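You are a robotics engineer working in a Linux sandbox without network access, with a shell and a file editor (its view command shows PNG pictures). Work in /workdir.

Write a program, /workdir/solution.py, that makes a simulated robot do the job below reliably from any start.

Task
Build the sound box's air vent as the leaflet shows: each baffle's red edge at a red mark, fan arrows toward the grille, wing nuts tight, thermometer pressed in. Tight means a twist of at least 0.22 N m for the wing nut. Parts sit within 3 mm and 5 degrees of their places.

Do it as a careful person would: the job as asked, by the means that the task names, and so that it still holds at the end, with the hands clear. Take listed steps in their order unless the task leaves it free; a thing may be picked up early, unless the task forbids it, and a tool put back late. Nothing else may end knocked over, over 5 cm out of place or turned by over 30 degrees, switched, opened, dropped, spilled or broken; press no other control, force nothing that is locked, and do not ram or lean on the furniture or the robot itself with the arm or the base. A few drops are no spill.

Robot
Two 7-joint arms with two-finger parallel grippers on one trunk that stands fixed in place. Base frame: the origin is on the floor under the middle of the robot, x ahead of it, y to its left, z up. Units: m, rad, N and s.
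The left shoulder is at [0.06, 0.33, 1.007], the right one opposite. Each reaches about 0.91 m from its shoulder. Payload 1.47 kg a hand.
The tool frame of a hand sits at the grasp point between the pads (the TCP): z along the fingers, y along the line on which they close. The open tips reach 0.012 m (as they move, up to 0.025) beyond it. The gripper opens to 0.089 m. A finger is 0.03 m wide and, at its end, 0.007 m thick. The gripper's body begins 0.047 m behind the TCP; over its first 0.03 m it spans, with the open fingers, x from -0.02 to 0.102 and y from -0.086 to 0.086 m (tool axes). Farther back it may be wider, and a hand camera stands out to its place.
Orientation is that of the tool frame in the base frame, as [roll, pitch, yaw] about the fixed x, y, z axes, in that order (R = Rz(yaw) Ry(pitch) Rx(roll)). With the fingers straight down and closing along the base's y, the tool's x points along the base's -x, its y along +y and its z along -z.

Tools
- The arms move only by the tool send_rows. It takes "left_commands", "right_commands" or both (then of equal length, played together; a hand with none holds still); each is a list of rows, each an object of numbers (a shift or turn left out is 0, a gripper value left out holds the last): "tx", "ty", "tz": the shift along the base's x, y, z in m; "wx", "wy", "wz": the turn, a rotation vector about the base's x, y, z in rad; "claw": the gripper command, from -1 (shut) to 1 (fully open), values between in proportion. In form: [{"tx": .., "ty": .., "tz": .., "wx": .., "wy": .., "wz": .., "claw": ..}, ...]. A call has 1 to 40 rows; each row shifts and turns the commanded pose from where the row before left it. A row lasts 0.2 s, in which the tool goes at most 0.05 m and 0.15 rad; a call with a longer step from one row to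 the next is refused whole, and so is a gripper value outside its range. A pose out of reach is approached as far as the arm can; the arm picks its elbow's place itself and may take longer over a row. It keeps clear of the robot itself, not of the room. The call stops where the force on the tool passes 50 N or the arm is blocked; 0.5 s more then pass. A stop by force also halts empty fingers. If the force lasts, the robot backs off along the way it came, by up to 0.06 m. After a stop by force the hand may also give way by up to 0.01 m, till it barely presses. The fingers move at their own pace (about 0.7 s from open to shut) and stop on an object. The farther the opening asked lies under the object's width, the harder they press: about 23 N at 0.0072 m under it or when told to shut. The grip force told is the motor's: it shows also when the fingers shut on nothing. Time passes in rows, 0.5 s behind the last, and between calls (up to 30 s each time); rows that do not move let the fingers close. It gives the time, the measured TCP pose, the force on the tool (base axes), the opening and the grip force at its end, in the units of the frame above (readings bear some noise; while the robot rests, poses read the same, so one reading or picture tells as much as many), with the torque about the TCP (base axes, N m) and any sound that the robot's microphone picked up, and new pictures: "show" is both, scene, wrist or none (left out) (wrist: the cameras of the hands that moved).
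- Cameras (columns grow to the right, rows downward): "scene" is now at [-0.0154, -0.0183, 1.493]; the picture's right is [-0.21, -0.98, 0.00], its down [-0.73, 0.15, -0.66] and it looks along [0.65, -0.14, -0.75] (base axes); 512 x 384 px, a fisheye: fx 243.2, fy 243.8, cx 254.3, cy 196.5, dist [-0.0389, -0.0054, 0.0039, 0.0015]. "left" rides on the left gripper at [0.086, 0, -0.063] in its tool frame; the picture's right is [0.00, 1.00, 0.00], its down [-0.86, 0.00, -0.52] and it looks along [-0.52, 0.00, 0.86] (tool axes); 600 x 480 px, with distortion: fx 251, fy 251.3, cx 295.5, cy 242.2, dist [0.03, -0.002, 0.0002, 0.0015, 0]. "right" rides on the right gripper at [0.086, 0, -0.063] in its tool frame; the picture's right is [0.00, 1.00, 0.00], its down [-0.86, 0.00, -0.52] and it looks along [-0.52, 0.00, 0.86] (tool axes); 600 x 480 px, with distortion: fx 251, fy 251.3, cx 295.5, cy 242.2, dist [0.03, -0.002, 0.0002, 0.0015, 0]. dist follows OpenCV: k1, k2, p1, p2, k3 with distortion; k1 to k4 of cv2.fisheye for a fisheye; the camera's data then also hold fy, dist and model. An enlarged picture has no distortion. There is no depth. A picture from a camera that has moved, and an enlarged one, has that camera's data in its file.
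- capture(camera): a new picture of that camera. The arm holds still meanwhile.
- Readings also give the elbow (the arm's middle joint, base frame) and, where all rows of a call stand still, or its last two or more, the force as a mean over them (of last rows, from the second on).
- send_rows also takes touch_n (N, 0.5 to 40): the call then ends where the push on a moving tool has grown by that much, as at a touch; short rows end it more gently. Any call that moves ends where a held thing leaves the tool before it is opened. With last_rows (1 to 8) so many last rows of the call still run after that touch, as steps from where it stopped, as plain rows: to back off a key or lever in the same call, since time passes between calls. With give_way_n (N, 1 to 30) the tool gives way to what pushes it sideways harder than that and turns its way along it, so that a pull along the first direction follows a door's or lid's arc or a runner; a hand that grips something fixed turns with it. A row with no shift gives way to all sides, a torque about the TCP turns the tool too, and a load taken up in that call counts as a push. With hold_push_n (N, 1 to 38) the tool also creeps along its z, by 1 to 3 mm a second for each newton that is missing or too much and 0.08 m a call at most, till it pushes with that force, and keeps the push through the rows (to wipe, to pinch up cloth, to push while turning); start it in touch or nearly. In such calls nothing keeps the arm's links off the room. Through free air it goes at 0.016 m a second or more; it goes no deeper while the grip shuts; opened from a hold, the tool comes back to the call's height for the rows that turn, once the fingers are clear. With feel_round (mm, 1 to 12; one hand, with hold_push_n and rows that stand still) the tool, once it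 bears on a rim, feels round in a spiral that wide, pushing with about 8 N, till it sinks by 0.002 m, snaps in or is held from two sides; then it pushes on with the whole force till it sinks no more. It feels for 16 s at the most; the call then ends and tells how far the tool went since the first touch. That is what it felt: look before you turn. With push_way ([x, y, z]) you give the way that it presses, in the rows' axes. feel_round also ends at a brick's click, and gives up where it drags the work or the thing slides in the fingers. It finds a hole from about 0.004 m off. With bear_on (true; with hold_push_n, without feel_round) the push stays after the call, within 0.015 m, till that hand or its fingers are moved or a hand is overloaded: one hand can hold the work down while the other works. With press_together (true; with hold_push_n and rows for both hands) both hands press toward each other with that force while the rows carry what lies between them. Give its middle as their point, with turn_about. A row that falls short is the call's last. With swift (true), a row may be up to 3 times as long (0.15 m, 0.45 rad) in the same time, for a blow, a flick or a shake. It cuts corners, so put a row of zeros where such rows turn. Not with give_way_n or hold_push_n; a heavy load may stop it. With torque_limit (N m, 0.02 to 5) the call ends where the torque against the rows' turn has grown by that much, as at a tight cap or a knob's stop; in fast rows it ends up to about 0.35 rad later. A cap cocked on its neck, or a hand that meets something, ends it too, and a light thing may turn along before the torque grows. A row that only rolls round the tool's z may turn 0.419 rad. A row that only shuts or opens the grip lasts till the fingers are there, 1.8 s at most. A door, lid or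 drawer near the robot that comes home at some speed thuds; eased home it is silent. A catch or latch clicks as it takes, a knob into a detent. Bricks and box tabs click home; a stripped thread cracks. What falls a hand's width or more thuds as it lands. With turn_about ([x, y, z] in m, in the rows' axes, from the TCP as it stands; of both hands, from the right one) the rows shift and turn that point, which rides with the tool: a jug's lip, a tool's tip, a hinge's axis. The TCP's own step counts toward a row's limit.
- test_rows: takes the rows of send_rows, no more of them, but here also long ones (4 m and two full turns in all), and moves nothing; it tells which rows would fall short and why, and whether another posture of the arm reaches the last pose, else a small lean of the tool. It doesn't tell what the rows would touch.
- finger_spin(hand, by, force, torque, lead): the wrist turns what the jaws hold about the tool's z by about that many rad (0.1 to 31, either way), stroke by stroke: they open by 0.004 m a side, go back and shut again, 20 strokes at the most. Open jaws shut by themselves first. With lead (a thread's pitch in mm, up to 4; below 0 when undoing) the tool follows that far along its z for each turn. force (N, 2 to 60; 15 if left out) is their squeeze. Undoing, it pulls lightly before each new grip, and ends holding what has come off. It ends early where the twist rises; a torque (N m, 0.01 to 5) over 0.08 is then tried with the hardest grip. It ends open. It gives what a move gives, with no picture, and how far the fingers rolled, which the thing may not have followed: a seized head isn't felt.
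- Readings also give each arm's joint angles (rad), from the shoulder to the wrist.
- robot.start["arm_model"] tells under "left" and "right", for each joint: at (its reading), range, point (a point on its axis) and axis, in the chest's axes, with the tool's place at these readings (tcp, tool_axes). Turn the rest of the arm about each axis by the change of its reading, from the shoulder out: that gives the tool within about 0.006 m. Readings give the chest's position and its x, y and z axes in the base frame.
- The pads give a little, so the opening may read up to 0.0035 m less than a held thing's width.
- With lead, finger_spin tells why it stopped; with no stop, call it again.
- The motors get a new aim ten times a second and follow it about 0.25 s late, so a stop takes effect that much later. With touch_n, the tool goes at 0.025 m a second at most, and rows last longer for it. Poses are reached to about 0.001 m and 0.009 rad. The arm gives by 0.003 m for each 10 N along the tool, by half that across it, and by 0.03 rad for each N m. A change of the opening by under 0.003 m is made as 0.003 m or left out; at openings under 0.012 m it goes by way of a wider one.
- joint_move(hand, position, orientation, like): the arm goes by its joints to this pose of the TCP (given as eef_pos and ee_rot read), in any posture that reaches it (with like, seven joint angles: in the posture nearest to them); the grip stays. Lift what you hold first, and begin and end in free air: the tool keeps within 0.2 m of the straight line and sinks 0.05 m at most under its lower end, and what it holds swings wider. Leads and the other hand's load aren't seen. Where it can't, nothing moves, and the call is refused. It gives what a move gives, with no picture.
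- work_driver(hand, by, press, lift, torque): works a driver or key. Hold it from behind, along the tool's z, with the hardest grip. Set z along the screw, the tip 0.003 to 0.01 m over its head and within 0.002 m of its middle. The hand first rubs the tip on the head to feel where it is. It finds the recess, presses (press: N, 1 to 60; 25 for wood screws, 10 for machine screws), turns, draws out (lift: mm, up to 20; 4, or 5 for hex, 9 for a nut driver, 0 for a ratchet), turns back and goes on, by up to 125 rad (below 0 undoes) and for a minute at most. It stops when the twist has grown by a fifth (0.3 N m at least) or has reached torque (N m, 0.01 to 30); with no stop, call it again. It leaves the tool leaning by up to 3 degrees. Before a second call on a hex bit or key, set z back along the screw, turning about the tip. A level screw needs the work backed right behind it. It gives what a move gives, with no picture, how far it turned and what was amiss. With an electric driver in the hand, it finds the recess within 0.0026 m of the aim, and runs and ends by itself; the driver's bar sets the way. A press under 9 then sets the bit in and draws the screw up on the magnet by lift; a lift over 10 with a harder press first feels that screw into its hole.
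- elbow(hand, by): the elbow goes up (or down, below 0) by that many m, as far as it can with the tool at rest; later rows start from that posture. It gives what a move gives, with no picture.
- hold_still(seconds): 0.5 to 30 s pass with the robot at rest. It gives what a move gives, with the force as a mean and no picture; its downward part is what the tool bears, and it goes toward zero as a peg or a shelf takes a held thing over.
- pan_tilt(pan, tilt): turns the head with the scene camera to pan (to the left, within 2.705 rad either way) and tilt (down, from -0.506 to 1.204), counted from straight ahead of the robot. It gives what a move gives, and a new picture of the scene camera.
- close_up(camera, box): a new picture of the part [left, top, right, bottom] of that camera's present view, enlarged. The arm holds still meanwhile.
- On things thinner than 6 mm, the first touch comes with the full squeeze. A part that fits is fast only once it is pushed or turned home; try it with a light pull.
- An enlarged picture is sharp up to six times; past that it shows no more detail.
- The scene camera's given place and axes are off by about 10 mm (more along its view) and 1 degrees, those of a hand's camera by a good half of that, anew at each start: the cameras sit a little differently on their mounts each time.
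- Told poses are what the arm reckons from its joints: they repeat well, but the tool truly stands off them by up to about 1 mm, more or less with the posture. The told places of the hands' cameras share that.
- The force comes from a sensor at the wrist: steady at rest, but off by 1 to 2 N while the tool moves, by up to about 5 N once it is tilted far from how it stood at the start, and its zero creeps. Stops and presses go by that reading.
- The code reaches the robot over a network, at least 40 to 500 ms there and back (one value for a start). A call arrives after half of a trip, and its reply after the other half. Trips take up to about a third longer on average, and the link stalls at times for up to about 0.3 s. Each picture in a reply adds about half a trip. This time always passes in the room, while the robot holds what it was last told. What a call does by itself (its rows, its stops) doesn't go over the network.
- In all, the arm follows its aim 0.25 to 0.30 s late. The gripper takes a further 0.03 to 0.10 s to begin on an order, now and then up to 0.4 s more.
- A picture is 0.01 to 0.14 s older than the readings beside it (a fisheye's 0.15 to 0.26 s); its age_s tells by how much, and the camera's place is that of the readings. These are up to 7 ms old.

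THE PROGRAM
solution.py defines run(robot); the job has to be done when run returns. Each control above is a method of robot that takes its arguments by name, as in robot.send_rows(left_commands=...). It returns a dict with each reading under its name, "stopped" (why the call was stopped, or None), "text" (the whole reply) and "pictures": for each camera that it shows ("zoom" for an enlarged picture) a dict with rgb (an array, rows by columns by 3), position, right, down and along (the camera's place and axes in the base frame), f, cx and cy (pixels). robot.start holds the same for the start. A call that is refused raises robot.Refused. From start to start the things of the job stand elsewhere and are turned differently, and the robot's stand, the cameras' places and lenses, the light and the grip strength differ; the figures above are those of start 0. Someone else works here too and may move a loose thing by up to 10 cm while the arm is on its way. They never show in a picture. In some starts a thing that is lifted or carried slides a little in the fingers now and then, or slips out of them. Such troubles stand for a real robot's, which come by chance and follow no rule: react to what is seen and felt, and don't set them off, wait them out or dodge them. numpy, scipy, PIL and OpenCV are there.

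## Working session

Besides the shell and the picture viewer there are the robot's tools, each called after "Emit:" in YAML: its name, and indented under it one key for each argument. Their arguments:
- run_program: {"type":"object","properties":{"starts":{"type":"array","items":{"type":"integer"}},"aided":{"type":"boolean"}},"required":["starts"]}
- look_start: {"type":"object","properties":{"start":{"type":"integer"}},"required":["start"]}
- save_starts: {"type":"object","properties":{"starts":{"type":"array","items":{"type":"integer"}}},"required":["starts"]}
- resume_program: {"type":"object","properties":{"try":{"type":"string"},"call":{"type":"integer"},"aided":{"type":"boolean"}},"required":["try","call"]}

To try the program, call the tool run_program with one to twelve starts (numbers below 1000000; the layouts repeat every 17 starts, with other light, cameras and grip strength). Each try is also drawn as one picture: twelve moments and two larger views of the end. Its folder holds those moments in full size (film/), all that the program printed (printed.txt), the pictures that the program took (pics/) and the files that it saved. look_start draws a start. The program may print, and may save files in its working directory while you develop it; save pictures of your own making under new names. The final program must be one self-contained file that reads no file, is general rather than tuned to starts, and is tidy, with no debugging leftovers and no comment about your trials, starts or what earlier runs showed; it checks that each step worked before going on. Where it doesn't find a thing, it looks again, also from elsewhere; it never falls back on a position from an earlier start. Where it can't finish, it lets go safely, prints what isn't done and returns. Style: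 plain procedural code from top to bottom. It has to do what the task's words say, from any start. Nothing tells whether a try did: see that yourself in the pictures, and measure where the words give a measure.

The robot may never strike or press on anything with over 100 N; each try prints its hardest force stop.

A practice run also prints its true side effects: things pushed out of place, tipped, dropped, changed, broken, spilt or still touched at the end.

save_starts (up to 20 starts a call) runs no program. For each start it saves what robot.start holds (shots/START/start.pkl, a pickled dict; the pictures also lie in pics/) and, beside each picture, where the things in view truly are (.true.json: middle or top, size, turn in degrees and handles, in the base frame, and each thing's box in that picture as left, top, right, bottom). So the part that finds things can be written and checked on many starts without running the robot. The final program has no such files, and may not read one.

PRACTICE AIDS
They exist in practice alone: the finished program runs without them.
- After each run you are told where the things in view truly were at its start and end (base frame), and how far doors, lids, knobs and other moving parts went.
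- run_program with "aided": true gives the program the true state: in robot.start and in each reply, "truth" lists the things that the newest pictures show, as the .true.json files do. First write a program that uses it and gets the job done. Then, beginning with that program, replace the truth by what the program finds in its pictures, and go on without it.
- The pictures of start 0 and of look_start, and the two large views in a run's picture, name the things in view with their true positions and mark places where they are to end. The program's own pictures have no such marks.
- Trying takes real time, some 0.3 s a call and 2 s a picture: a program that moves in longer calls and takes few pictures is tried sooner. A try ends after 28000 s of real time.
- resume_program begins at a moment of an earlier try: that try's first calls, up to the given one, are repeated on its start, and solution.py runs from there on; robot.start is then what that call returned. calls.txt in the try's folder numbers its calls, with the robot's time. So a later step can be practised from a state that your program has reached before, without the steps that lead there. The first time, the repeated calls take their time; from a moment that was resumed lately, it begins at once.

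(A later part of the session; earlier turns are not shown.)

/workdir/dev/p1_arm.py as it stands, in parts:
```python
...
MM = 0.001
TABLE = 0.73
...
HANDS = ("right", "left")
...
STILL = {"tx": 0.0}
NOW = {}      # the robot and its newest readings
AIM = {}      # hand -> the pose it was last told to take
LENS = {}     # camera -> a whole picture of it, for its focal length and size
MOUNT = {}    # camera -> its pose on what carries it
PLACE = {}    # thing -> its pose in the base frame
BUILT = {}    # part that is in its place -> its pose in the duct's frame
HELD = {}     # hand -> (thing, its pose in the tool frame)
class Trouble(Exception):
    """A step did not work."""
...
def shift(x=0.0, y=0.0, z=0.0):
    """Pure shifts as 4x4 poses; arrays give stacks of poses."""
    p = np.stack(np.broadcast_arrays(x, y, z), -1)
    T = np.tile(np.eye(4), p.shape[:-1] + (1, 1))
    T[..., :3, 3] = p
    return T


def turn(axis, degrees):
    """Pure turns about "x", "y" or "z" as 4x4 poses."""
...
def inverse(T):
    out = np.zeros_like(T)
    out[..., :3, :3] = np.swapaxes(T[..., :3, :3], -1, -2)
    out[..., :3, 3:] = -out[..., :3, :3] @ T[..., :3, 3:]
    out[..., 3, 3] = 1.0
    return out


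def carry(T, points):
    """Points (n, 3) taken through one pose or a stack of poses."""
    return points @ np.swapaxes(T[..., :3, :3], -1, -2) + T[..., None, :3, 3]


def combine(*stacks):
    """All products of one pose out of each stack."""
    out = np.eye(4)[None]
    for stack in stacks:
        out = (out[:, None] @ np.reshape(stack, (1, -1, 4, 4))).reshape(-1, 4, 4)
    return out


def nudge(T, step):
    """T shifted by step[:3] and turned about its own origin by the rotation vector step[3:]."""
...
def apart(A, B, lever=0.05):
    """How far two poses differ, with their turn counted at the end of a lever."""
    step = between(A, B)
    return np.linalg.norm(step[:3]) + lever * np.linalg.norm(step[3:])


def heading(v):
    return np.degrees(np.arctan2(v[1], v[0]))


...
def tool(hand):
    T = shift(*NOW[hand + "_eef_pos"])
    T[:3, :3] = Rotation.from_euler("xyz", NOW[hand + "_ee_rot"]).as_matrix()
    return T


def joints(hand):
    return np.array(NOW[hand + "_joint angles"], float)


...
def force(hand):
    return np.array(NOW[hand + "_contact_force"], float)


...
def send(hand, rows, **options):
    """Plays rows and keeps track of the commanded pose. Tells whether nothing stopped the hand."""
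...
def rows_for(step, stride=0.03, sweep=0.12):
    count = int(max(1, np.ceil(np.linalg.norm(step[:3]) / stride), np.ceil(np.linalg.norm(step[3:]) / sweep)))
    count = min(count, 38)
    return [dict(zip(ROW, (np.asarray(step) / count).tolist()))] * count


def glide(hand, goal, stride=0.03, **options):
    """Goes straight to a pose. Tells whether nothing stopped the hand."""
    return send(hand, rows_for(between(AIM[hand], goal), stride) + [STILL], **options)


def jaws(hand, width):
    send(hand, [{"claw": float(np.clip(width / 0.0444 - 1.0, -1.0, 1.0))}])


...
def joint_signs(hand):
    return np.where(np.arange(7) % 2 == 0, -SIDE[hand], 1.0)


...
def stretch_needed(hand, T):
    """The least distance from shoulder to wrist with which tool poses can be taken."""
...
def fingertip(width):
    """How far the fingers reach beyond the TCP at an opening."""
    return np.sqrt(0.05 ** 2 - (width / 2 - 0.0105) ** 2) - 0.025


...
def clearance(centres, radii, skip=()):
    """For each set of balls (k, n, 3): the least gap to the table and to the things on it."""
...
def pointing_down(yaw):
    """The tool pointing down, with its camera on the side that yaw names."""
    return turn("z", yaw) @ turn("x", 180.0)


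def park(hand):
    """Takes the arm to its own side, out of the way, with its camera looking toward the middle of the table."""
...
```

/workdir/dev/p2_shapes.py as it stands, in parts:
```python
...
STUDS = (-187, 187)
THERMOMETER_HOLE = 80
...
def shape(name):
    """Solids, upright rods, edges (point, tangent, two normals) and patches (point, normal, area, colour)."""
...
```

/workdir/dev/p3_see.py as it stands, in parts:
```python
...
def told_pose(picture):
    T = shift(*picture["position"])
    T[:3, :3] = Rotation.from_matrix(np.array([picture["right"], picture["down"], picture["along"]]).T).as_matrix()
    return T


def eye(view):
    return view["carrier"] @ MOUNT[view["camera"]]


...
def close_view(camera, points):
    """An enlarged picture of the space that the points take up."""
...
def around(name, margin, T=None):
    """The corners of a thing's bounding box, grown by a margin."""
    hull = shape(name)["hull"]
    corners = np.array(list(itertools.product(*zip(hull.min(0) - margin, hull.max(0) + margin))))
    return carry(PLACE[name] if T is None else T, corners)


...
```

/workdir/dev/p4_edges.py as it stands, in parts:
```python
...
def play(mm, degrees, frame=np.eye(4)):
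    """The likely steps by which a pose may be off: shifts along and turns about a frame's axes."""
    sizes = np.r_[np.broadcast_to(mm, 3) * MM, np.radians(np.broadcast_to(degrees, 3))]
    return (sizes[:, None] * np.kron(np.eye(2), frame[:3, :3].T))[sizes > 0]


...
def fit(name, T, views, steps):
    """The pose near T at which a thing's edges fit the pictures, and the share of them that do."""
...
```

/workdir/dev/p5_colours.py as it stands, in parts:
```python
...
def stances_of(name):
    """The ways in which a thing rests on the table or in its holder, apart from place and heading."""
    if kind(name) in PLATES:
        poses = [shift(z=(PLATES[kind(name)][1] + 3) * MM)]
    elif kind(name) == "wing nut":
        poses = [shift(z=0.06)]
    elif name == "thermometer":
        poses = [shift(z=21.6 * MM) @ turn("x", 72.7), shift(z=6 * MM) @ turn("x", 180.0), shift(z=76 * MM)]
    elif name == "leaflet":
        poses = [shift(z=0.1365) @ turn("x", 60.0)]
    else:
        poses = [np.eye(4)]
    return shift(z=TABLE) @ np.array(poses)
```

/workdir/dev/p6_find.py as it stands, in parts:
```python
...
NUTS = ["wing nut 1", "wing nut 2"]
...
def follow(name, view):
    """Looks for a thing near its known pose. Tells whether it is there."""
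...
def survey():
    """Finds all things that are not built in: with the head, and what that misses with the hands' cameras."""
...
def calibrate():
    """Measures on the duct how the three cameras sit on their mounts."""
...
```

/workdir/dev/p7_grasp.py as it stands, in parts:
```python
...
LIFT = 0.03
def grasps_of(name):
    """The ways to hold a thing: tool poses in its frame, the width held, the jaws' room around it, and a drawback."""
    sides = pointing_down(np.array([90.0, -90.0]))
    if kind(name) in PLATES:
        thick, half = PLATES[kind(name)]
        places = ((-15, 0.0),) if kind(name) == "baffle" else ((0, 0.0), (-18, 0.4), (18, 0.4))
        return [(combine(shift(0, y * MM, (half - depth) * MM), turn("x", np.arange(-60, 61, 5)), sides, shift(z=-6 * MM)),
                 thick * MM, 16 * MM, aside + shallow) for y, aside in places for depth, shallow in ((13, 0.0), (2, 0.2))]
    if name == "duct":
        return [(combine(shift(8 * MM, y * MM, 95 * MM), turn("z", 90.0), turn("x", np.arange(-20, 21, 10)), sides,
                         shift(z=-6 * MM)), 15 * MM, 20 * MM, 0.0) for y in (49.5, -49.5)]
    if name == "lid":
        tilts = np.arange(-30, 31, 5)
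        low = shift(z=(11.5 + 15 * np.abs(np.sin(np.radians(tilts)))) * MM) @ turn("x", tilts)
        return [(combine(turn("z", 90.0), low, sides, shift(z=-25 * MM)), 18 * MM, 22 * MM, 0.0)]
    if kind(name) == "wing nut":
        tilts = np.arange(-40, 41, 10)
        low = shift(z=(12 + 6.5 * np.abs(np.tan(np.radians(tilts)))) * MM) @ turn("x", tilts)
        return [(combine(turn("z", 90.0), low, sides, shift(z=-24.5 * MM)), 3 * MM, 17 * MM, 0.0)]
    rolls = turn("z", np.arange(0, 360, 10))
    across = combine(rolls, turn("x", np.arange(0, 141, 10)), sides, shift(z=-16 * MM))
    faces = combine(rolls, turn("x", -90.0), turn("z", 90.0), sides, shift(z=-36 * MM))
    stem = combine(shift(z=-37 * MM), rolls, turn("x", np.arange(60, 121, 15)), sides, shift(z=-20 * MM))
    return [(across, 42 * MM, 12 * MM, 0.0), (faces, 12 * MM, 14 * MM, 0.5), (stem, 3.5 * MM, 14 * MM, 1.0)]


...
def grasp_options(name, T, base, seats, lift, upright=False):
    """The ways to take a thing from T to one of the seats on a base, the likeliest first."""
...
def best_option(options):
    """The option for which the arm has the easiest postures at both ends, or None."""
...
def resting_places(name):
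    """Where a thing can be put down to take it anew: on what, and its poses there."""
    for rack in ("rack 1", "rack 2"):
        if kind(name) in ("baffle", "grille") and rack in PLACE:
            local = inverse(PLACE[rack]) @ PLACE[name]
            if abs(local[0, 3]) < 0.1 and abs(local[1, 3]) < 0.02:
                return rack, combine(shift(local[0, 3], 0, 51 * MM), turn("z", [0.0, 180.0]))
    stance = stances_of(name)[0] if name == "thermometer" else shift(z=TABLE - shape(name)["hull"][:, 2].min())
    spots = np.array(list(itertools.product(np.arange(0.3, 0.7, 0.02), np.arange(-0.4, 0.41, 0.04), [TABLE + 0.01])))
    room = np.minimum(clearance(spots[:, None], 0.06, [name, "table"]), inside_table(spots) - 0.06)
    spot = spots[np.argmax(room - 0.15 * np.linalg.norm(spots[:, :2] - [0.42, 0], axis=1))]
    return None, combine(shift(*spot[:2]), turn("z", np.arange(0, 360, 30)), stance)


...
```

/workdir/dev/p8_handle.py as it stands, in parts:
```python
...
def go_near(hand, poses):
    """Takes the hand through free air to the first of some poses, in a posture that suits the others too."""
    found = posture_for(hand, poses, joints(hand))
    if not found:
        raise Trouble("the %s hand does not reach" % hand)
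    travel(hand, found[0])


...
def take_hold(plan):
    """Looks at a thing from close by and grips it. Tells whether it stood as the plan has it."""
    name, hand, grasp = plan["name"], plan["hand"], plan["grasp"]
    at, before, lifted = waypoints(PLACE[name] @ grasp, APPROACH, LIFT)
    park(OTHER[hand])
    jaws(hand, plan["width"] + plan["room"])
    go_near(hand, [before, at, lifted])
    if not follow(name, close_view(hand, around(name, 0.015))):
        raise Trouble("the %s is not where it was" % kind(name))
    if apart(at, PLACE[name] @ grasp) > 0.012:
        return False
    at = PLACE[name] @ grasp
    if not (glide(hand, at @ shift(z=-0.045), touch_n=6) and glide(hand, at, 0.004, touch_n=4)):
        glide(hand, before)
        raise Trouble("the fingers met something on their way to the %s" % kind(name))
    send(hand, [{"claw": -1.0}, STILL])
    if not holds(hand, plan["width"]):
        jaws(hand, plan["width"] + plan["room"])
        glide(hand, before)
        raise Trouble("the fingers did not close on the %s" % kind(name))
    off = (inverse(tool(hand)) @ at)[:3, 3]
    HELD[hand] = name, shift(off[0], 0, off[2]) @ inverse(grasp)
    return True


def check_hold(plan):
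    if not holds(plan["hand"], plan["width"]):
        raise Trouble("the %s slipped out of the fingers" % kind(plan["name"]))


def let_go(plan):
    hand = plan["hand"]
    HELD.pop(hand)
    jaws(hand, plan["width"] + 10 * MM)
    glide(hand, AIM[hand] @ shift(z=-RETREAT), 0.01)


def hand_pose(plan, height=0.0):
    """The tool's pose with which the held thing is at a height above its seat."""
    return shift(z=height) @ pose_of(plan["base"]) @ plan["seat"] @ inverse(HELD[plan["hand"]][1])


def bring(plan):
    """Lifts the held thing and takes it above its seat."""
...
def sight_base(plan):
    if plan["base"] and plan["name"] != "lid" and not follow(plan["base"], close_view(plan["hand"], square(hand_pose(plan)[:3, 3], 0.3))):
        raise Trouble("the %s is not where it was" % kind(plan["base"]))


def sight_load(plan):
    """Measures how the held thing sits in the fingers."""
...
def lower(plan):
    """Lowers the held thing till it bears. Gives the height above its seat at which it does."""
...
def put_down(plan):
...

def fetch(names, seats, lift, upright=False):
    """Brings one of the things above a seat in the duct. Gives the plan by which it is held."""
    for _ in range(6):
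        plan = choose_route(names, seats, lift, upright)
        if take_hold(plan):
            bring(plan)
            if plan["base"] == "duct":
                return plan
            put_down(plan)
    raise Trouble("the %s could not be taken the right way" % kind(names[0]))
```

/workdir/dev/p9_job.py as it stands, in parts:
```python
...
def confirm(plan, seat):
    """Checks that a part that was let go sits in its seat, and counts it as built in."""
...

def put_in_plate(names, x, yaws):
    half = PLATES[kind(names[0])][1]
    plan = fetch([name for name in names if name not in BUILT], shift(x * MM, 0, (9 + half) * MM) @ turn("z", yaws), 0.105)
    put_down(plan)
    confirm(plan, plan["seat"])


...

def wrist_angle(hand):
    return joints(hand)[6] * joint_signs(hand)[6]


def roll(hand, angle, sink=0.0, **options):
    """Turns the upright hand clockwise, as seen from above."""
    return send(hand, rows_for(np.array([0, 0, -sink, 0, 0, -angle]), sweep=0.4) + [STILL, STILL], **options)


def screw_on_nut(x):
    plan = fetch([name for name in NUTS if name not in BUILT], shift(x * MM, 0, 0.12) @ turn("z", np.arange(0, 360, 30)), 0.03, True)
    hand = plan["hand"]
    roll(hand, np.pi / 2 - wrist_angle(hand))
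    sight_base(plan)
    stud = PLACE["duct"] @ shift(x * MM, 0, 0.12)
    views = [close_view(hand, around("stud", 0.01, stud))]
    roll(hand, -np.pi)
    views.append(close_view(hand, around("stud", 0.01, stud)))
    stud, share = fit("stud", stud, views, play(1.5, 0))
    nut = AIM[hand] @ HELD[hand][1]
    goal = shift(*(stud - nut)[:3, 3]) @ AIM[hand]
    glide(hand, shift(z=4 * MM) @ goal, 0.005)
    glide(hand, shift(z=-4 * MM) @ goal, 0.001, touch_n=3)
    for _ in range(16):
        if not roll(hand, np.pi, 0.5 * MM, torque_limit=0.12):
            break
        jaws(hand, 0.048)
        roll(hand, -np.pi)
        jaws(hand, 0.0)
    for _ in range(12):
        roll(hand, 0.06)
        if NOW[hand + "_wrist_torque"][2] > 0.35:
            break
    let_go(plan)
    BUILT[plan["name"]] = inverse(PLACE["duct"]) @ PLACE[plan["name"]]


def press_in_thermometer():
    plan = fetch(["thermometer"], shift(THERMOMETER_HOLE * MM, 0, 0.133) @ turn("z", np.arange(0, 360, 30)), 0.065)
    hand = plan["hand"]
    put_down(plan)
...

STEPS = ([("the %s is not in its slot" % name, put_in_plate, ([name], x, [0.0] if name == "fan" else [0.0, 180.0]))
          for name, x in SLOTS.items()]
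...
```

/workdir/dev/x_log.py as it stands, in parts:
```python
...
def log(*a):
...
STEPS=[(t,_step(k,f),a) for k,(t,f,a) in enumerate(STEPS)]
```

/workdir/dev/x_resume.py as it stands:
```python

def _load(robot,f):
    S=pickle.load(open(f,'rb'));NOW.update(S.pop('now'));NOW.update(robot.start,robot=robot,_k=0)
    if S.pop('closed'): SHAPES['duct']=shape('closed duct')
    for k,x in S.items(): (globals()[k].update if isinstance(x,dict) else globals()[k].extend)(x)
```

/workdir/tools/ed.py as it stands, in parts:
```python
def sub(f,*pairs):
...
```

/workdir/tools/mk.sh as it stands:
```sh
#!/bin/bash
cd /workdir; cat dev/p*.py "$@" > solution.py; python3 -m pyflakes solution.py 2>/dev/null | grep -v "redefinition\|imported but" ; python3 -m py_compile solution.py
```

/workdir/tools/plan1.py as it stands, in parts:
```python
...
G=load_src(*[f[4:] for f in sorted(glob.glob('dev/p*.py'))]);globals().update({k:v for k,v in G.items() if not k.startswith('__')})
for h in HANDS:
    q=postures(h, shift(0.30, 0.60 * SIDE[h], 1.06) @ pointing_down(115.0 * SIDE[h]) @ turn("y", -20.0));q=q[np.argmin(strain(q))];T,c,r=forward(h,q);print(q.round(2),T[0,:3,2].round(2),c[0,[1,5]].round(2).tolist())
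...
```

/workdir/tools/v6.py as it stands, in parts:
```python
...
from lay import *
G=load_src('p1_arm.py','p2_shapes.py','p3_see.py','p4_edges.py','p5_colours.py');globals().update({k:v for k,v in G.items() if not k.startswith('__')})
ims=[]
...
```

```bash
cd /workdir; cat > /tmp/xr.py <<'EOF'
def run(robot):
    _load(robot,'/workdir/runs/012_start1/step8_239.pkl');x=-187
    plan = fetch([name for name in NUTS if name not in BUILT], shift(x * MM, 0, 0.12) @ turn("z", np.arange(0, 360, 30)), 0.03, True)
    hand = plan["hand"]
    roll(hand, np.pi / 2 - wrist_angle(hand))
    sight_base(plan)
    stud = PLACE["duct"] @ shift(x * MM, 0, 0.12)
    views = [close_view(hand, around("stud", 0.01, stud))]
    roll(hand, -np.pi)
    views.append(close_view(hand, around("stud", 0.01, stud)))
    stud, share = fit("stud", stud, views, play(1.5, 0))
    keep=HELD[hand];sight_load(plan);HELD[hand]=keep
    nut = AIM[hand] @ HELD[hand][1]
    goal = shift(*(stud - nut)[:3, 3]) @ AIM[hand]
    for dx,dy in [(0,0),(1,0),(-1,0),(0,1),(0,-1),(1.7,0),(-1.7,0),(0,1.7),(0,-1.7),(2.5,0),(-2.5,0),(0,2.5),(0,-2.5),(3.5,0),(0,3.5),(0,0)]:
        g=goal@shift(dx*MM,dy*MM)
        glide(hand, shift(z=4 * MM) @ g, 0.005)
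        e0=(inverse(goal)@tool(hand))[:3,3]*1e3
        glide(hand, shift(z=-4 * MM) @ g, 0.001, touch_n=3)
        e1=(inverse(goal)@tool(hand))[:3,3]*1e3
        send(hand,[{'tz':-1.5*MM},STILL,STILL])
        e2=(inverse(goal)@tool(hand))[:3,3]*1e3
        log('RES',dx,dy,e0.round(1),e1.round(1),e2.round(1),(force(hand)@goal[:3,:3]).round(1),NOW['heard'] if 'heard' in NOW else '');NOW.pop('heard',None)
        glide(hand, shift(z=4 * MM) @ g, 0.005)
    close_view(hand, around("stud", 0.01, stud))
EOF
tools/mk.sh dev/x_log.py dev/x_resume.py /tmp/xr.py
```

```text
(no output)
```

Emit:
resume_program:
  try: "012_start1"
  call: 239
  aided: true

```text
start 1: the program ran to its end; ended at 510 s after 87 calls; force stops 0; side effects: vent nut1 is still touched; picture: runs/013_start1/film.png
truly, at the start (base frame, m): plywood duct middle [0.581, -0.095, 0.79], turned -87.0 degrees; green grille middle [0.408, -0.412, 0.781], turned -89.0 degrees; fan middle [0.357, -0.592, 0.776], turned 136.0 degrees; baffle board middle [0.447, 0.319, 0.781], turned -78.0 degrees; baffle board middle [0.458, 0.271, 0.781], turned -78.0 degrees; baffle board middle [0.468, 0.222, 0.781], turned -78.0 degrees; baffle board middle [0.479, 0.173, 0.781], turned -78.0 degrees; dust filter middle [0.407, -0.352, 0.781], turned -89.0 degrees; duct lid middle [0.352, -0.094, 0.746], turned -91.0 degrees; wing nut middle [0.624, -0.345, 0.799], turned 8.0 degrees; wing nut middle [0.631, -0.399, 0.799], turned 8.0 degrees; dial thermometer middle [0.525, -0.541, 0.742], turned 26.0 degrees; baffle holder middle [0.463, 0.246, 0.741], turned -78.0 degrees; fan holder middle [0.408, -0.417, 0.741], turned -89.0 degrees; wing nut holder middle [0.632, -0.404, 0.762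], turned -82.0 degrees
truly, at the end (base frame, m): plywood duct middle [0.58, -0.095, 0.79], turned -87.0 degrees; green grille middle [0.573, 0.055, 0.786], turned -87.0 degrees; fan middle [0.575, 0.013, 0.785], turned -87.0 degrees; baffle board middle [0.578, -0.04, 0.786], turned -87.0 degrees; baffle board middle [0.582, -0.136, 0.786], turned -87.0 degrees; baffle board middle [0.579, -0.088, 0.786], turned 93.0 degrees; baffle board middle [0.584, -0.184, 0.786], turned 93.0 degrees; dust filter middle [0.587, -0.232, 0.786], turned -87.0 degrees; duct lid middle [0.579, -0.095, 0.851], turned -87.0 degrees; wing nut middle [0.624, -0.345, 0.799], turned 8.0 degrees; wing nut middle [0.591, -0.282, 0.864], turned 95.0 degrees; dial thermometer middle [0.525, -0.541, 0.742], turned 26.0 degrees; wing nut holder middle [0.632, -0.404, 0.762], turned -82.0 degrees; fan holder middle [0.408, -0.417, 0.741], turned -89.0 degrees; leaflet middle [0.826, -0.129, 0.863], turned -82.0 degrees
```

```bash
cd /workdir; grep -v '  \. ' runs/013_start1/log.txt | cut -c1-190 | tail -22
```

```text
[255 413] fit follow duct [('r', 255)] share 1.00 d (0.1 -0.0 0.0 | -0.0 -0.0 -0.0) ERR(0.8 -0.7 0.1 yaw -0 tilt 0/0)
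[255 413] FOLLOW duct True colour 1.00
[258 416] fit run stud [('r', 256), ('r', 258)] share 0.97 d (0.3 0.7 0.4 | 0.0 0.0 0.0) 
[260 416] fit anchor duct [('l', 260)] share 0.99 d (-3.6 -1.0 -0.1 | -0.1 0.0 0.1) ERR(-2.8 -1.6 -0.0 yaw -0 tilt 0/0)
[261 416] fit anchor duct [('s', 261)] share 0.99 d (-1.0 0.2 -0.1 | -0.0 0.0 0.0) ERR(-0.2 -0.5 -0.0 yaw -0 tilt 0/0)
[261 416] fit sight_load wing nut 2 [('r', 259), ('l', 260), ('s', 261)] share 0.40 d (0.2 -0.9 -1.0 | 0.2 0.0 -0.0) ERR(0.1 -0.9 -1.0 yaw 0 tilt 0/0)
[264 423] RES 0 0 [-0.3 -0.1 -3.9] [-0.2 -0.1  1.5] [-0.2 -0.1  1.5] [ 0.5 -0.7 -2.5] 
[268 428] RES 1 0 [ 0.7  0.1 -4.6] [0.5 0.2 1.1] [0.6 0.3 1.1] [-1.9 -2.3 -0.5] 
[272 434] RES -1 0 [-0.8  0.  -4.4] [-0.7 -0.4  1. ] [-0.7 -0.3  1. ] [-0.3 -3.1 -2.2] 
[276 440] RES 0 1 [ 0.2  2.  -4.1] [0.  1.  1.1] [0.  1.  1.1] [-0.4 -0.6 -2.3] 
[280 445] RES 0 -1 [ 0.  -0.4 -4.2] [-0.1 -0.5  1. ] [-0.1 -0.5  1. ] [ 0.1 -0.5 -2.3] 
[284 451] RES 1.7 0 [ 1.8  0.2 -4.3] [1.8 0.  0.5] [1.8 0.  0.6] [-0.3 -0.6 -2.2] 
[288 457] RES -1.7 0 [-1.8  0.4 -3.6] [-1.8  0.9  0.4] [-1.8  0.9  0.5] [-0.2 -0.2 -2.3] 
[292 462] RES 0 1.7 [ 0.8  1.5 -4.2] [0.1 1.1 0.5] [0.1 1.1 0.5] [ 0.  -0.4 -2.4] 
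[296 468] RES 0 -1.7 [-0.6 -1.7 -3.7] [-0.6 -1.6  0.9] [-0.6 -1.6  0.9] [-0.2 -0.6 -2.2] 
[300 474] RES 2.5 0 [ 2.8 -0.4 -4.5] [2.9 0.2 0.2] [2.9 0.3 0.3] [-0.3 -0.3 -1.8] 
[304 480] RES -2.5 0 [-2.5 -0.3 -3.5] [-2.3 -0.2  0.3] [-2.3 -0.1  0.4] [ 0.  -0.1 -2. ] 
[308 485] RES 0 2.5 [-0.5  2.4 -3.6] [-0.7  2.9  0.3] [-0.7  3.   0.4] [-0.   0.1 -2.2] 
[312 491] RES 0 -2.5 [ 1.1 -2.6 -4.2] [-0.3 -3.1  0.8] [-0.2 -3.1  0.8] [-2.6 -1.5 -1.6] 
[316 497] RES 3.5 0 [ 4.4  0.7 -4.7] [4.5 0.4 0.1] [4.5 0.6 0.2] [-0.   0.4 -2.1] 
[320 503] RES 0 3.5 [ 0.2  3.3 -3.5] [0.2 3.2 0.4] [0.3 3.3 0.4] [ 0.  -0.3 -2.3] 
[324 509] RES 0 0 [-0.1 -0.2 -3.6] [-0.   0.2  0.1] [-0.   0.3  0.2] [ 0.1  0.1 -2.3] 
```

```bash
cd /workdir
cat > /tmp/e.py <<'EOF'
import sys;sys.path.insert(0,'tools')
from ed import *
sub('p5_colours.py','''[shift(z=21.6 * MM) @ turn("x", 72.7), shift(z=6 * MM) @ turn("x", 180.0), shift(z=76 * MM)]''',
 '''shift(z=np.array([21.6, 21, 6, 76]) * MM) @ turn("x", np.array([72.7, 91, 180, 0]))''')
sub('p7_grasp.py','''stem = combine(shift(z=-37 * MM), rolls, turn("x", np.arange(60, 121, 15)), sides, shift(z=-20 * MM))''',
 '''stem = combine(shift(z=-34 * MM), rolls, turn("x", np.arange(60, 131, 10)), sides, shift(z=-22 * MM))''',
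 '''    stance = stances_of(name)[0] if name == "thermometer" else shift(z=TABLE - shape(name)["hull"][:, 2].min())
''','''    stance = shift(z=TABLE - shape(name)["hull"][:, 2].min())
    if name == "thermometer":
        stance = shift(z=TABLE + 21.8 * MM) @ turn("x", 78.0)
''')
sub('p8_handle.py','''    at = PLACE[name] @ grasp
    if not (glide''','''    plan["from"], at = PLACE[name], PLACE[name] @ grasp
    if not (glide''',
'''def fetch(names''','''def empty_hands():
    """Puts what a hand still holds back where it came from."""
    for hand in list(HELD):
        plan = dict(NOW["plan"], base=None, seat=NOW["plan"]["from"], lift=LIFT)
        try:
            check_hold(plan)
            if apart(tool(hand), hand_pose(plan)) > 0.01:
                bring(plan)
                sight_load(plan)
                lower(plan)
        except Trouble:
            pass
        let_go(plan)


def fetch(names''',
'''    HELD[hand] = name, shift(off[0], 0, off[2]) @ inverse(grasp)
''','''    HELD[hand], NOW["plan"] = (name, shift(off[0], 0, off[2]) @ inverse(grasp)), plan
''')
s=open('dev/p9_job.py').read()
a=s.index('def wrist_angle');b=s.index('STEPS = ')
s=s[:a]+'''def wrist_angle(hand):
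    return joints(hand)[6] * joint_signs(hand)[6]


def roll(hand, angle, sink=0.0, **options):
    """Turns the upright hand clockwise, as seen from above."""
    return send(hand, rows_for(np.array([0, 0, -sink, 0, 0, -angle]), sweep=0.4) + [STILL], **options)


def sight_stud(plan):
    """Where a stud's top is, by two pictures half a turn of the wrist apart."""
    hand = plan["hand"]
    roll(hand, np.pi / 2 - wrist_angle(hand))
    sight_base(plan)
    stud = PLACE["duct"] @ plan["seat"]
    views = [close_view(hand, around("stud", 0.01, stud))]
    roll(hand, -np.pi)
    views.append(close_view(hand, around("stud", 0.01, stud)))
    return fit("stud", stud, views, play(1.0, 0))[0]


def touch_down(hand, at):
    """Lowers the hand gently through a pose. Gives the height at which it touches."""
    glide(hand, shift(z=4 * MM) @ at, 0.004, touch_n=4)
    glide(hand, shift(z=-6 * MM) @ at, 0.001, touch_n=3)
    return tool(hand)[2, 3]


def find_thread(plan):
    """Sets the held nut on its stud: in the hole it sinks deeper than beside it."""
    hand, stud = plan["hand"], sight_stud(plan)
    at = shift(*(stud - AIM[hand] @ HELD[hand][1])[:3, 3]) @ AIM[hand]
    at[2, 3] = touch_down(hand, at @ shift(y=4 * MM))
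    for x, y in ((0, 0), (0, 0), (1.5, 0), (-1.5, 0), (0, 1.5), (0, -1.5), (3, 0), (-3, 0), (4.5, 0), (-4.5, 0)):
        send(hand, [{"tz": 4 * MM}])
        check_hold(plan)
        if 0.55 * MM < at[2, 3] - touch_down(hand, at @ shift(x * MM, y * MM)) < 2.5 * MM:
            return
    raise Trouble("the wing nut does not find its stud")


def screw_on_nut(x):
    seats = shift(x * MM, 0, 0.12) @ turn("z", np.arange(0, 360, 30))
    plan = fetch([name for name in NUTS if name not in BUILT], seats, 0.03, True)
    hand = plan["hand"]
    find_thread(plan)
    height = tool(hand)[2, 3]
    for stroke in range(18):
        if not roll(hand, np.pi, 0.5 * MM, torque_limit=0.12):
            break
        jaws(hand, 0.048)
        roll(hand, -np.pi, tool(hand)[2, 3] - height + 0.5 * MM * min(stroke, 10))
        jaws(hand, 0.0)
    for _ in range(16):
        send(hand, [{"wz": -0.03}] * 2 + [STILL] * 2)
        if NOW[hand + "_wrist_torque"][2] > 0.35:
            break
    seat = shift(x * MM, 0, 0.114) @ turn("z", heading((inverse(PLACE["duct"]) @ tool(hand))[:, 0]))
    let_go(plan)
    confirm(plan, seat)


def press_in_thermometer():
    plan = fetch(["thermometer"], shift(THERMOMETER_HOLE * MM, 0, 0.133) @ turn("z", np.arange(0, 360, 30)), 0.065)
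    hand = plan["hand"]
    put_down(plan)
    jaws(hand, 0.0)
    top = carry(PLACE["duct"], np.array([[THERMOMETER_HOLE * MM, 0, 0.13]]))[0]
    at = shift(*top) @ pointing_down(heading(AIM[hand][:, 0])) @ shift(z=-fingertip(0.0))
    go_near(hand, [shift(z=0.03) @ at, at])
    glide(hand, at, 0.002, touch_n=3)
    send(hand, [STILL] * 20, hold_push_n=30)
    glide(hand, shift(z=0.05) @ at)
    confirm(plan, shift(z=-7 * MM) @ plan["seat"])


'''+s[b:]
s=s.replace('''def put_in_plate(''','''def stud_stretch(poses):
    """How far an upright hand has to stretch for the farther stud, with the duct at each of the poses."""
    return np.max([np.min([stretch_needed(hand, poses @ shift(x * MM, 0, 0.187) @ pointing_down(0.0)) for hand in HANDS], 0)
                   for x in STUDS], 0)


def draw_duct_near():
    """Slides the duct a little toward the robot, if a stud is too far off for turning a nut on it."""
    if stud_stretch(PLACE["duct"]) < 0.624:
        return
    steps = np.array(list(itertools.product(np.arange(-0.14, 0.001, 0.005), np.arange(-0.06, 0.061, 0.01), [0], [0], [0],
                                            np.radians(np.arange(-16, 17, 2)))))
    steps = steps[stud_stretch(nudge(PLACE["duct"], steps)) < 0.615]
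    steps = steps[np.argsort(np.linalg.norm(steps * [1, 1, 1, 0, 0, 0.2], axis=1))]
    hull, skip = shape("duct")["hull"], ["duct", "table"] + list(BUILT)
    for step in steps[:400]:
        gap = clearance(carry(nudge(PLACE["duct"], np.linspace(0 * step, step, 6)), hull), 0.0, skip)
        plan = gap.min() >= min(gap[0] - MM, 8 * MM) and best_option(
            grasp_options("duct", PLACE["duct"], None, [nudge(PLACE["duct"], step)], 0.0))
        if plan and take_hold(plan):
            glide(plan["hand"], hand_pose(plan), 0.003)
            let_go(plan)
            if not follow("duct", close_view("scene", around("duct", 0.02))) or stud_stretch(PLACE["duct"]) > 0.624:
                raise Trouble("the duct did not come along")
            return
    raise Trouble("there is no room to draw the duct within reach")


def put_in_plate(''')
s=s.replace('''STEPS = ([''','''STEPS = ([("the duct is out of reach", draw_duct_near, ())]
         + [''')
s=s[:s.index('def run(robot)')]+'''def persist(step, arguments, tries=4):
    """Does a step; after trouble it frees the hands, looks at everything anew and tries again."""
    for _ in range(tries - 1):
        try:
            return step(*arguments)
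        except Trouble as trouble:
            print("Trying again:", trouble)
            empty_hands()
            survey()
    step(*arguments)


def run(robot):
    NOW.update(robot.start, robot=robot)
    LENS.update(robot.start["pictures"])
    MOUNT["scene"] = np.eye(4)
    for hand in HANDS:
        AIM[hand], MOUNT[hand] = tool(hand), inverse(tool(hand)) @ told_pose(LENS[hand])
    calibrate()
    survey()
    for text, step, arguments in STEPS:
        persist(step, arguments)
    for hand in HANDS:
        park(hand)
'''
open('dev/p9_job.py','w').write(s)
EOF
python3 /tmp/e.py; sed -i 's/^for h in HANDS:$/for h in ():/' tools/plan1.py; OMP_NUM_THREADS=1 python3 tools/plan1.py 13 14 7; tools/mk.sh dev/x_log.py
```

```text
13 fil r10/10(0.6) | fan r5/5(0.3) | gri r10/10(0.7) | baf r-10/-10(1.2) | baf l20/20(1.3) | baf r20/20(0.9) | baf l20/20(0.6) | lid r0/0(0.2) | win r0/0(0.2) | win r0/0(0.8) | the FAIL 2s
14 fil r25/25(1.2) | fan r0/0(0.3) | gri r0/0(0.5) | baf l5/5(0.3) | baf l10/10(0.4) | baf l-15/-15(0.8) | baf l-20/-20(1.0) | lid r5/5(0.2) | win r0/0(0.5) l0/0(0.4) | win r0/0(0.2) | the FAIL 2s
7 fil r5/5(0.6) | fan r0/0(1.2) | gri r15/15(0.8) | baf r10/10(0.5) | baf r5/5(0.6) | baf r15/15(0.4) | baf l15/15(0.5) | lid r0/0(0.2) | win r0/0(0.2) | win r0/0(0.8) l0/0(0.6) | the r9/10(0.3) 3s
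```

Emit:
run_program:
  starts: [0,2,3,4,6,7]
  aided: true

```text
start 0: the program crashed; ended at 47 s after 27 calls; force stops 0; side effects: none; picture: runs/014_start0/film.png
truly, at the start (base frame, m): plywood duct middle [0.694, -0.141, 0.79], turned -92.0 degrees; green grille middle [0.572, -0.469, 0.781], turned -91.0 degrees; fan middle [0.553, -0.639, 0.776], turned 155.0 degrees; baffle board middle [0.607, 0.282, 0.781], turned -119.0 degrees; baffle board middle [0.583, 0.238, 0.781], turned -119.0 degrees; baffle board middle [0.559, 0.194, 0.781], turned -119.0 degrees; baffle board middle [0.535, 0.151, 0.781], turned -119.0 degrees; dust filter middle [0.573, -0.409, 0.781], turned -91.0 degrees; duct lid middle [0.536, -0.137, 0.746], turned -94.0 degrees; wing nut middle [0.794, -0.401, 0.799], turned -11.0 degrees; dial thermometer middle [0.673, -0.64, 0.742], turned 171.0 degrees; baffle holder middle [0.571, 0.216, 0.741], turned -119.0 degrees
truly, at the end (base frame, m): plywood duct middle [0.694, -0.141, 0.79], turned -92.0 degrees; green grille middle [0.572, -0.469, 0.781], turned -91.0 degrees; fan middle [0.553, -0.639, 0.776], turned 155.0 degrees; baffle board middle [0.607, 0.282, 0.781], turned -119.0 degrees; baffle board middle [0.583, 0.238, 0.781], turned -119.0 degrees; baffle board middle [0.559, 0.194, 0.781], turned -119.0 degrees; baffle board middle [0.535, 0.151, 0.781], turned -119.0 degrees; dust filter middle [0.573, -0.409, 0.781], turned -91.0 degrees; duct lid middle [0.536, -0.137, 0.746], turned -94.0 degrees; wing nut middle [0.794, -0.401, 0.799], turned -11.0 degrees; wing nut middle [0.783, -0.455, 0.799], turned -11.0 degrees; dial thermometer middle [0.673, -0.64, 0.742], turned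 171.0 degrees; fan holder middle [0.572, -0.474, 0.741], turned -91.0 degrees
Traceback (most recent call last):
  File "solution.py", line 1586, in run
    calibrate()
    ~~~~~~~~~^^
  File "solution.py", line 1175, in calibrate
    raise Trouble("the %s camera's pictures of the duct do not agree" % hand)
<run_path>.Trouble: the left camera's pictures of the duct do not agree

start 2: the program crashed; ended at 46 s after 27 calls; force stops 0; side effects: none; picture: runs/014_start2/film.png
truly, at the start (base frame, m): plywood duct middle [0.645, -0.036, 0.79], turned -104.0 degrees; green grille middle [0.522, -0.385, 0.781], turned -95.0 degrees; fan middle [0.516, -0.45, 0.78], turned 85.0 degrees; baffle board middle [0.548, 0.39, 0.781], turned -114.0 degrees; baffle board middle [0.528, 0.344, 0.781], turned -114.0 degrees; baffle board middle [0.508, 0.299, 0.781], turned -114.0 degrees; baffle board middle [0.488, 0.253, 0.781], turned -114.0 degrees; dust filter middle [0.528, -0.326, 0.781], turned -95.0 degrees; duct lid middle [0.435, -0.01, 0.746], turned -90.0 degrees; wing nut middle [0.65, -0.37, 0.799], turned -6.0 degrees; dial thermometer middle [0.8, -0.312, 0.742], turned 174.0 degrees; baffle holder middle [0.518, 0.321, 0.741], turned -114.0 degrees
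truly, at the end (base frame, m): plywood duct middle [0.645, -0.036, 0.79], turned -104.0 degrees; green grille middle [0.522, -0.385, 0.781], turned -95.0 degrees; fan middle [0.516, -0.45, 0.78], turned 85.0 degrees; baffle board middle [0.548, 0.39, 0.781], turned -114.0 degrees; baffle board middle [0.528, 0.344, 0.781], turned -114.0 degrees; baffle board middle [0.508, 0.299, 0.781], turned -114.0 degrees; baffle board middle [0.488, 0.253, 0.781], turned -114.0 degrees; dust filter middle [0.528, -0.326, 0.781], turned -95.0 degrees; duct lid middle [0.435, -0.01, 0.746], turned -90.0 degrees; wing nut middle [0.657, -0.315, 0.799], turned -6.0 degrees; wing nut middle [0.65, -0.37, 0.799], turned -6.0 degrees; dial thermometer middle [0.8, -0.312, 0.742], turned 174.0 degrees; fan holder middle [0.522, -0.39, 0.741], turned -95.0 degrees
Traceback (most recent call last):
  File "solution.py", line 1586, in run
    calibrate()
    ~~~~~~~~~^^
  File "solution.py", line 1175, in calibrate
    raise Trouble("the %s camera's pictures of the duct do not agree" % hand)
<run_path>.Trouble: the left camera's pictures of the duct do not agree

start 3: the program crashed; ended at 54 s after 27 calls; force stops 0; side effects: none; picture: runs/014_start3/film.png
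truly, at the start (base frame, m): plywood duct middle [0.6, -0.144, 0.79], turned -72.0 degrees; green grille middle [0.426, -0.479, 0.781], turned -77.0 degrees; fan middle [0.58, -0.654, 0.776], turned 86.0 degrees; baffle board middle [0.522, 0.313, 0.781], turned -79.0 degrees; baffle board middle [0.531, 0.264, 0.781], turned -79.0 degrees; baffle board middle [0.54, 0.214, 0.781], turned -79.0 degrees; baffle board middle [0.549, 0.165, 0.781], turned -79.0 degrees; dust filter middle [0.412, -0.421, 0.781], turned -77.0 degrees; duct lid middle [0.396, -0.134, 0.746], turned -93.0 degrees; wing nut middle [0.591, -0.414, 0.799], turned 6.0 degrees; wing nut middle [0.596, -0.469, 0.799], turned 6.0 degrees; dial thermometer middle [0.708, -0.435, 0.742], turned 43.0 degrees; wing nut holder middle [0.597, -0.474, 0.762], turned -84.0 degrees; baffle holder middle [0.535, 0.239, 0.741], turned -79.0 degrees; fan holder middle [0.427, -0.484, 0.741], turned -77.0 degrees
truly, at the end (base frame, m): plywood duct middle [0.6, -0.144, 0.79], turned -72.0 degrees; green grille middle [0.426, -0.479, 0.781], turned -77.0 degrees; fan middle [0.58, -0.654, 0.776], turned 86.0 degrees; baffle board middle [0.522, 0.313, 0.781], turned -79.0 degrees; baffle board middle [0.531, 0.264, 0.781], turned -79.0 degrees; baffle board middle [0.54, 0.214, 0.781], turned -79.0 degrees; baffle board middle [0.549, 0.165, 0.781], turned -79.0 degrees; dust filter middle [0.412, -0.421, 0.781], turned -77.0 degrees; duct lid middle [0.396, -0.134, 0.746], turned -93.0 degrees; wing nut middle [0.591, -0.414, 0.799], turned 6.0 degrees; wing nut middle [0.596, -0.469, 0.799], turned 6.0 degrees; dial thermometer middle [0.708, -0.435, 0.742], turned 43.0 degrees; fan holder middle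 [0.427, -0.484, 0.741], turned -77.0 degrees; wing nut holder middle [0.597, -0.474, 0.762], turned -84.0 degrees
Traceback (most recent call last):
  File "solution.py", line 1586, in run
    calibrate()
    ~~~~~~~~~^^
  File "solution.py", line 1175, in calibrate
    raise Trouble("the %s camera's pictures of the duct do not agree" % hand)
<run_path>.Trouble: the left camera's pictures of the duct do not agree

start 4: the program crashed; ended at 1041 s after 639 calls; force stops 0; side effects: vent dial is still touched; picture: runs/014_start4/film.png
truly, at the start (base frame, m): plywood duct middle [0.599, 0.008, 0.79], turned -93.0 degrees; green grille middle [0.53, -0.33, 0.781], turned -90.0 degrees; fan middle [0.506, -0.53, 0.776], turned -11.0 degrees; baffle board middle [0.579, 0.445, 0.781], turned -61.0 degrees; baffle board middle [0.603, 0.401, 0.781], turned -61.0 degrees; baffle board middle [0.628, 0.357, 0.781], turned -61.0 degrees; baffle board middle [0.652, 0.313, 0.781], turned -61.0 degrees; dust filter middle [0.53, -0.27, 0.781], turned -90.0 degrees; duct lid middle [0.452, 0.003, 0.746], turned -91.0 degrees; wing nut middle [0.641, -0.266, 0.799], turned 1.0 degrees; wing nut middle [0.641, -0.321, 0.799], turned 1.0 degrees; dial thermometer middle [0.784, -0.374, 0.742], turned 119.0 degrees; baffle holder middle [0.616, 0.379, 0.741], turned -61.0 degrees; fan holder middle [0.53, -0.335, 0.741], turned -90.0 degrees
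truly, at the end (base frame, m): plywood duct middle [0.598, 0.008, 0.79], turned -93.0 degrees; baffle board middle [0.602, 0.063, 0.786], turned -93.0 degrees; baffle board middle [0.597, -0.032, 0.786], turned -93.0 degrees; baffle board middle [0.599, 0.015, 0.786], turned 87.0 degrees; baffle board middle [0.595, -0.081, 0.786], turned 87.0 degrees; duct lid middle [0.599, 0.008, 0.851], turned -92.0 degrees; dial thermometer middle [0.787, -0.375, 0.772], turned 119.0 degrees; wing nut holder middle [0.642, -0.326, 0.762], turned -89.0 degrees; fan holder middle [0.53, -0.335, 0.741], turned -90.0 degrees; leaflet middle [0.862, -0.08, 0.863], turned -107.0 degrees
Trying again: no free way for the left arm
Trying again: no free way for the right arm
Trying again: no free way for the right arm
Trying again: no free way for the right arm
Traceback (most recent call last):
  File "solution.py", line 1589, in run
    persist(step, arguments)
    ~~~~~~~^^^^^^^^^^^^^^^^^
  File "solution.py", line 1577, in persist
    step(*arguments)
    ~~~~^^^^^^^^^^^^
  File "solution.py", line 1646, in g
    log('STEP',k,f.__name__,a,'real %.0f cpu %.0f'%(_time.time()-_T0,_time.process_time()));pickle.dump(_state(),open('step%d_%d.pkl'%(k,NOW.get('_n',0)),'wb'));return f(*a)
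                                                                                                                                                                        ~^^^^
  File "solution.py", line 1546, in press_in_thermometer
    plan = fetch(["thermometer"], shift(THERMOMETER_HOLE * MM, 0, 0.133) @ turn("z", np.arange(0, 360, 30)), 0.065)
  File "solution.py", line 1420, in fetch
    bring(plan)
    ~~~~~^^^^^^
  File "solution.py", line 1360, in bring
    go_near(hand, [above, at, behind_it])
    ~~~~~~~^^^^^^^^^^^^^^^^^^^^^^^^^^^^^^
  File "solution.py", line 1305, in go_near
    travel(hand, found[0])
    ~~~~~~^^^^^^^^^^^^^^^^
  File "solution.py", line 379, in travel
    raise Trouble("no free way for the %s arm" % hand)
<run_path>.Trouble: no free way for the right arm

start 6: the program crashed; ended at 1390 s after 773 calls; force stops 0; side effects: none; picture: runs/014_start6/film.png
truly, at the start (base frame, m): plywood duct middle [0.706, -0.009, 0.79], turned -74.0 degrees; green grille middle [0.544, -0.372, 0.781], turned -91.0 degrees; fan middle [0.666, -0.495, 0.776], turned -45.0 degrees; baffle board middle [0.507, 0.425, 0.781], turned -84.0 degrees; baffle board middle [0.512, 0.375, 0.781], turned -84.0 degrees; baffle board middle [0.518, 0.326, 0.781], turned -84.0 degrees; baffle board middle [0.523, 0.276, 0.781], turned -84.0 degrees; dust filter middle [0.545, -0.312, 0.781], turned -91.0 degrees; duct lid middle [0.496, -0.011, 0.746], turned -93.0 degrees; wing nut middle [0.707, -0.262, 0.799], turned -5.0 degrees; wing nut middle [0.703, -0.317, 0.799], turned -5.0 degrees; dial thermometer middle [0.835, -0.387, 0.742], turned -33.0 degrees; fan holder middle [0.544, -0.377, 0.741], turned -91.0 degrees; wing nut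 holder middle [0.702, -0.322, 0.762], turned -95.0 degrees; baffle holder middle [0.515, 0.351, 0.741], turned -84.0 degrees
truly, at the end (base frame, m): plywood duct middle [0.683, -0.021, 0.79], turned -80.0 degrees; baffle board middle [0.681, -0.013, 0.786], turned 100.0 degrees; baffle board middle [0.698, -0.108, 0.786], turned 100.0 degrees; baffle board middle [0.689, -0.06, 0.786], turned -80.0 degrees; baffle board middle [0.673, 0.034, 0.786], turned -80.0 degrees; dust filter middle [0.706, -0.154, 0.786], turned -80.0 degrees; duct lid middle [0.683, -0.021, 0.851], turned -80.0 degrees; wing nut middle [0.52, -0.036, 0.739], turned -89.0 degrees; wing nut middle [0.716, -0.205, 0.853], turned -117.0 degrees; dial thermometer middle [0.835, -0.387, 0.742], turned -33.0 degrees; wing nut holder middle [0.702, -0.322, 0.762], turned -95.0 degrees; fan holder middle [0.544, -0.377, 0.741], turned -91.0 degrees; baffle holder middle [0.515, 0.351, 0.741], turned -84.0 degrees; leaflet middle [0.978, 0.058, 0.863], turned -98.0 degrees
Trying again: the grille does not go down into its place
Trying again: the wing nut does not find its stud
Trying again: the wing nut does not find its stud
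Trying again: the wing nut is not where it was
Trying again: the wing nut is not where it was
Traceback (most recent call last):
  File "solution.py", line 1589, in run
    persist(step, arguments)
    ~~~~~~~^^^^^^^^^^^^^^^^^
  File "solution.py", line 1577, in persist
    step(*arguments)
    ~~~~^^^^^^^^^^^^
  File "solution.py", line 1646, in g
    log('STEP',k,f.__name__,a,'real %.0f cpu %.0f'%(_time.time()-_T0,_time.process_time()));pickle.dump(_state(),open('step%d_%d.pkl'%(k,NOW.get('_n',0)),'wb'));return f(*a)
                                                                                                                                                                        ~^^^^
  File "solution.py", line 1526, in screw_on_nut
    plan = fetch([name for name in NUTS if name not in BUILT], seats, 0.03, True)
  File "solution.py", line 1419, in fetch
    if take_hold(plan):
       ~~~~~~~~~^^^^^^
  File "solution.py", line 1320, in take_hold
    raise Trouble("the %s is not where it was" % kind(name))
<run_path>.Trouble: the wing nut is not where it was

start 7: the program crashed; ended at 615 s after 351 calls; force stops 0; side effects: vent lid is still touched; picture: runs/014_start7/film.png
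truly, at the start (base frame, m): plywood duct middle [0.62, -0.136, 0.79], turned -103.0 degrees; green grille middle [0.458, -0.48, 0.781], turned -82.0 degrees; fan middle [0.677, -0.651, 0.776], turned 8.0 degrees; baffle board middle [0.484, 0.281, 0.781], turned -59.0 degrees; baffle board middle [0.51, 0.238, 0.781], turned -59.0 degrees; baffle board middle [0.535, 0.195, 0.781], turned -59.0 degrees; baffle board middle [0.561, 0.152, 0.781], turned -59.0 degrees; dust filter middle [0.45, -0.421, 0.781], turned -82.0 degrees; duct lid middle [0.444, -0.117, 0.746], turned -91.0 degrees; wing nut middle [0.588, -0.41, 0.799], turned 6.0 degrees; wing nut middle [0.594, -0.465, 0.799], turned 6.0 degrees; dial thermometer middle [0.6, -0.525, 0.773], turned -84.0 degrees; baffle holder middle [0.522, 0.217, 0.741], turned -59.0 degrees
truly, at the end (base frame, m): plywood duct middle [0.62, -0.136, 0.79], turned -103.0 degrees; green grille middle [0.652, 0.01, 0.786], turned -103.0 degrees; fan middle [0.644, -0.03, 0.785], turned -103.0 degrees; baffle board middle [0.633, -0.081, 0.786], turned -103.0 degrees; baffle board middle [0.611, -0.175, 0.786], turned -103.0 degrees; baffle board middle [0.622, -0.128, 0.786], turned 78.0 degrees; baffle board middle [0.6, -0.221, 0.786], turned 77.0 degrees; duct lid middle [0.445, -0.12, 0.776], turned -91.0 degrees; wing nut middle [0.588, -0.41, 0.799], turned 6.0 degrees; baffle holder middle [0.523, 0.217, 0.741], turned -59.0 degrees; fan holder middle [0.459, -0.485, 0.741], turned -82.0 degrees; wing nut holder middle [0.595, -0.47, 0.762], turned -84.0 degrees; leaflet middle [0.878, -0.228, 0.863], turned -93.0 degrees
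Trying again: no free way for the right arm
Trying again: no free way for the right arm
Trying again: no free way for the right arm
Traceback (most recent call last):
  File "solution.py", line 1589, in run
    persist(step, arguments)
    ~~~~~~~^^^^^^^^^^^^^^^^^
  File "solution.py", line 1577, in persist
    step(*arguments)
    ~~~~^^^^^^^^^^^^
  File "solution.py", line 1646, in g
    log('STEP',k,f.__name__,a,'real %.0f cpu %.0f'%(_time.time()-_T0,_time.process_time()));pickle.dump(_state(),open('step%d_%d.pkl'%(k,NOW.get('_n',0)),'wb'));return f(*a)
                                                                                                                                                                        ~^^^^
  File "solution.py", line 1475, in put_on_lid
    plan = fetch(["lid"], shift(z=[0.105]), 0.03)
  File "solution.py", line 1420, in fetch
    bring(plan)
    ~~~~~^^^^^^
  File "solution.py", line 1360, in bring
    go_near(hand, [above, at, behind_it])
    ~~~~~~~^^^^^^^^^^^^^^^^^^^^^^^^^^^^^^
  File "solution.py", line 1305, in go_near
    travel(hand, found[0])
    ~~~~~~^^^^^^^^^^^^^^^^
  File "solution.py", line 379, in travel
    raise Trouble("no free way for the %s arm" % hand)
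<run_path>.Trouble: no free way for the right arm
```

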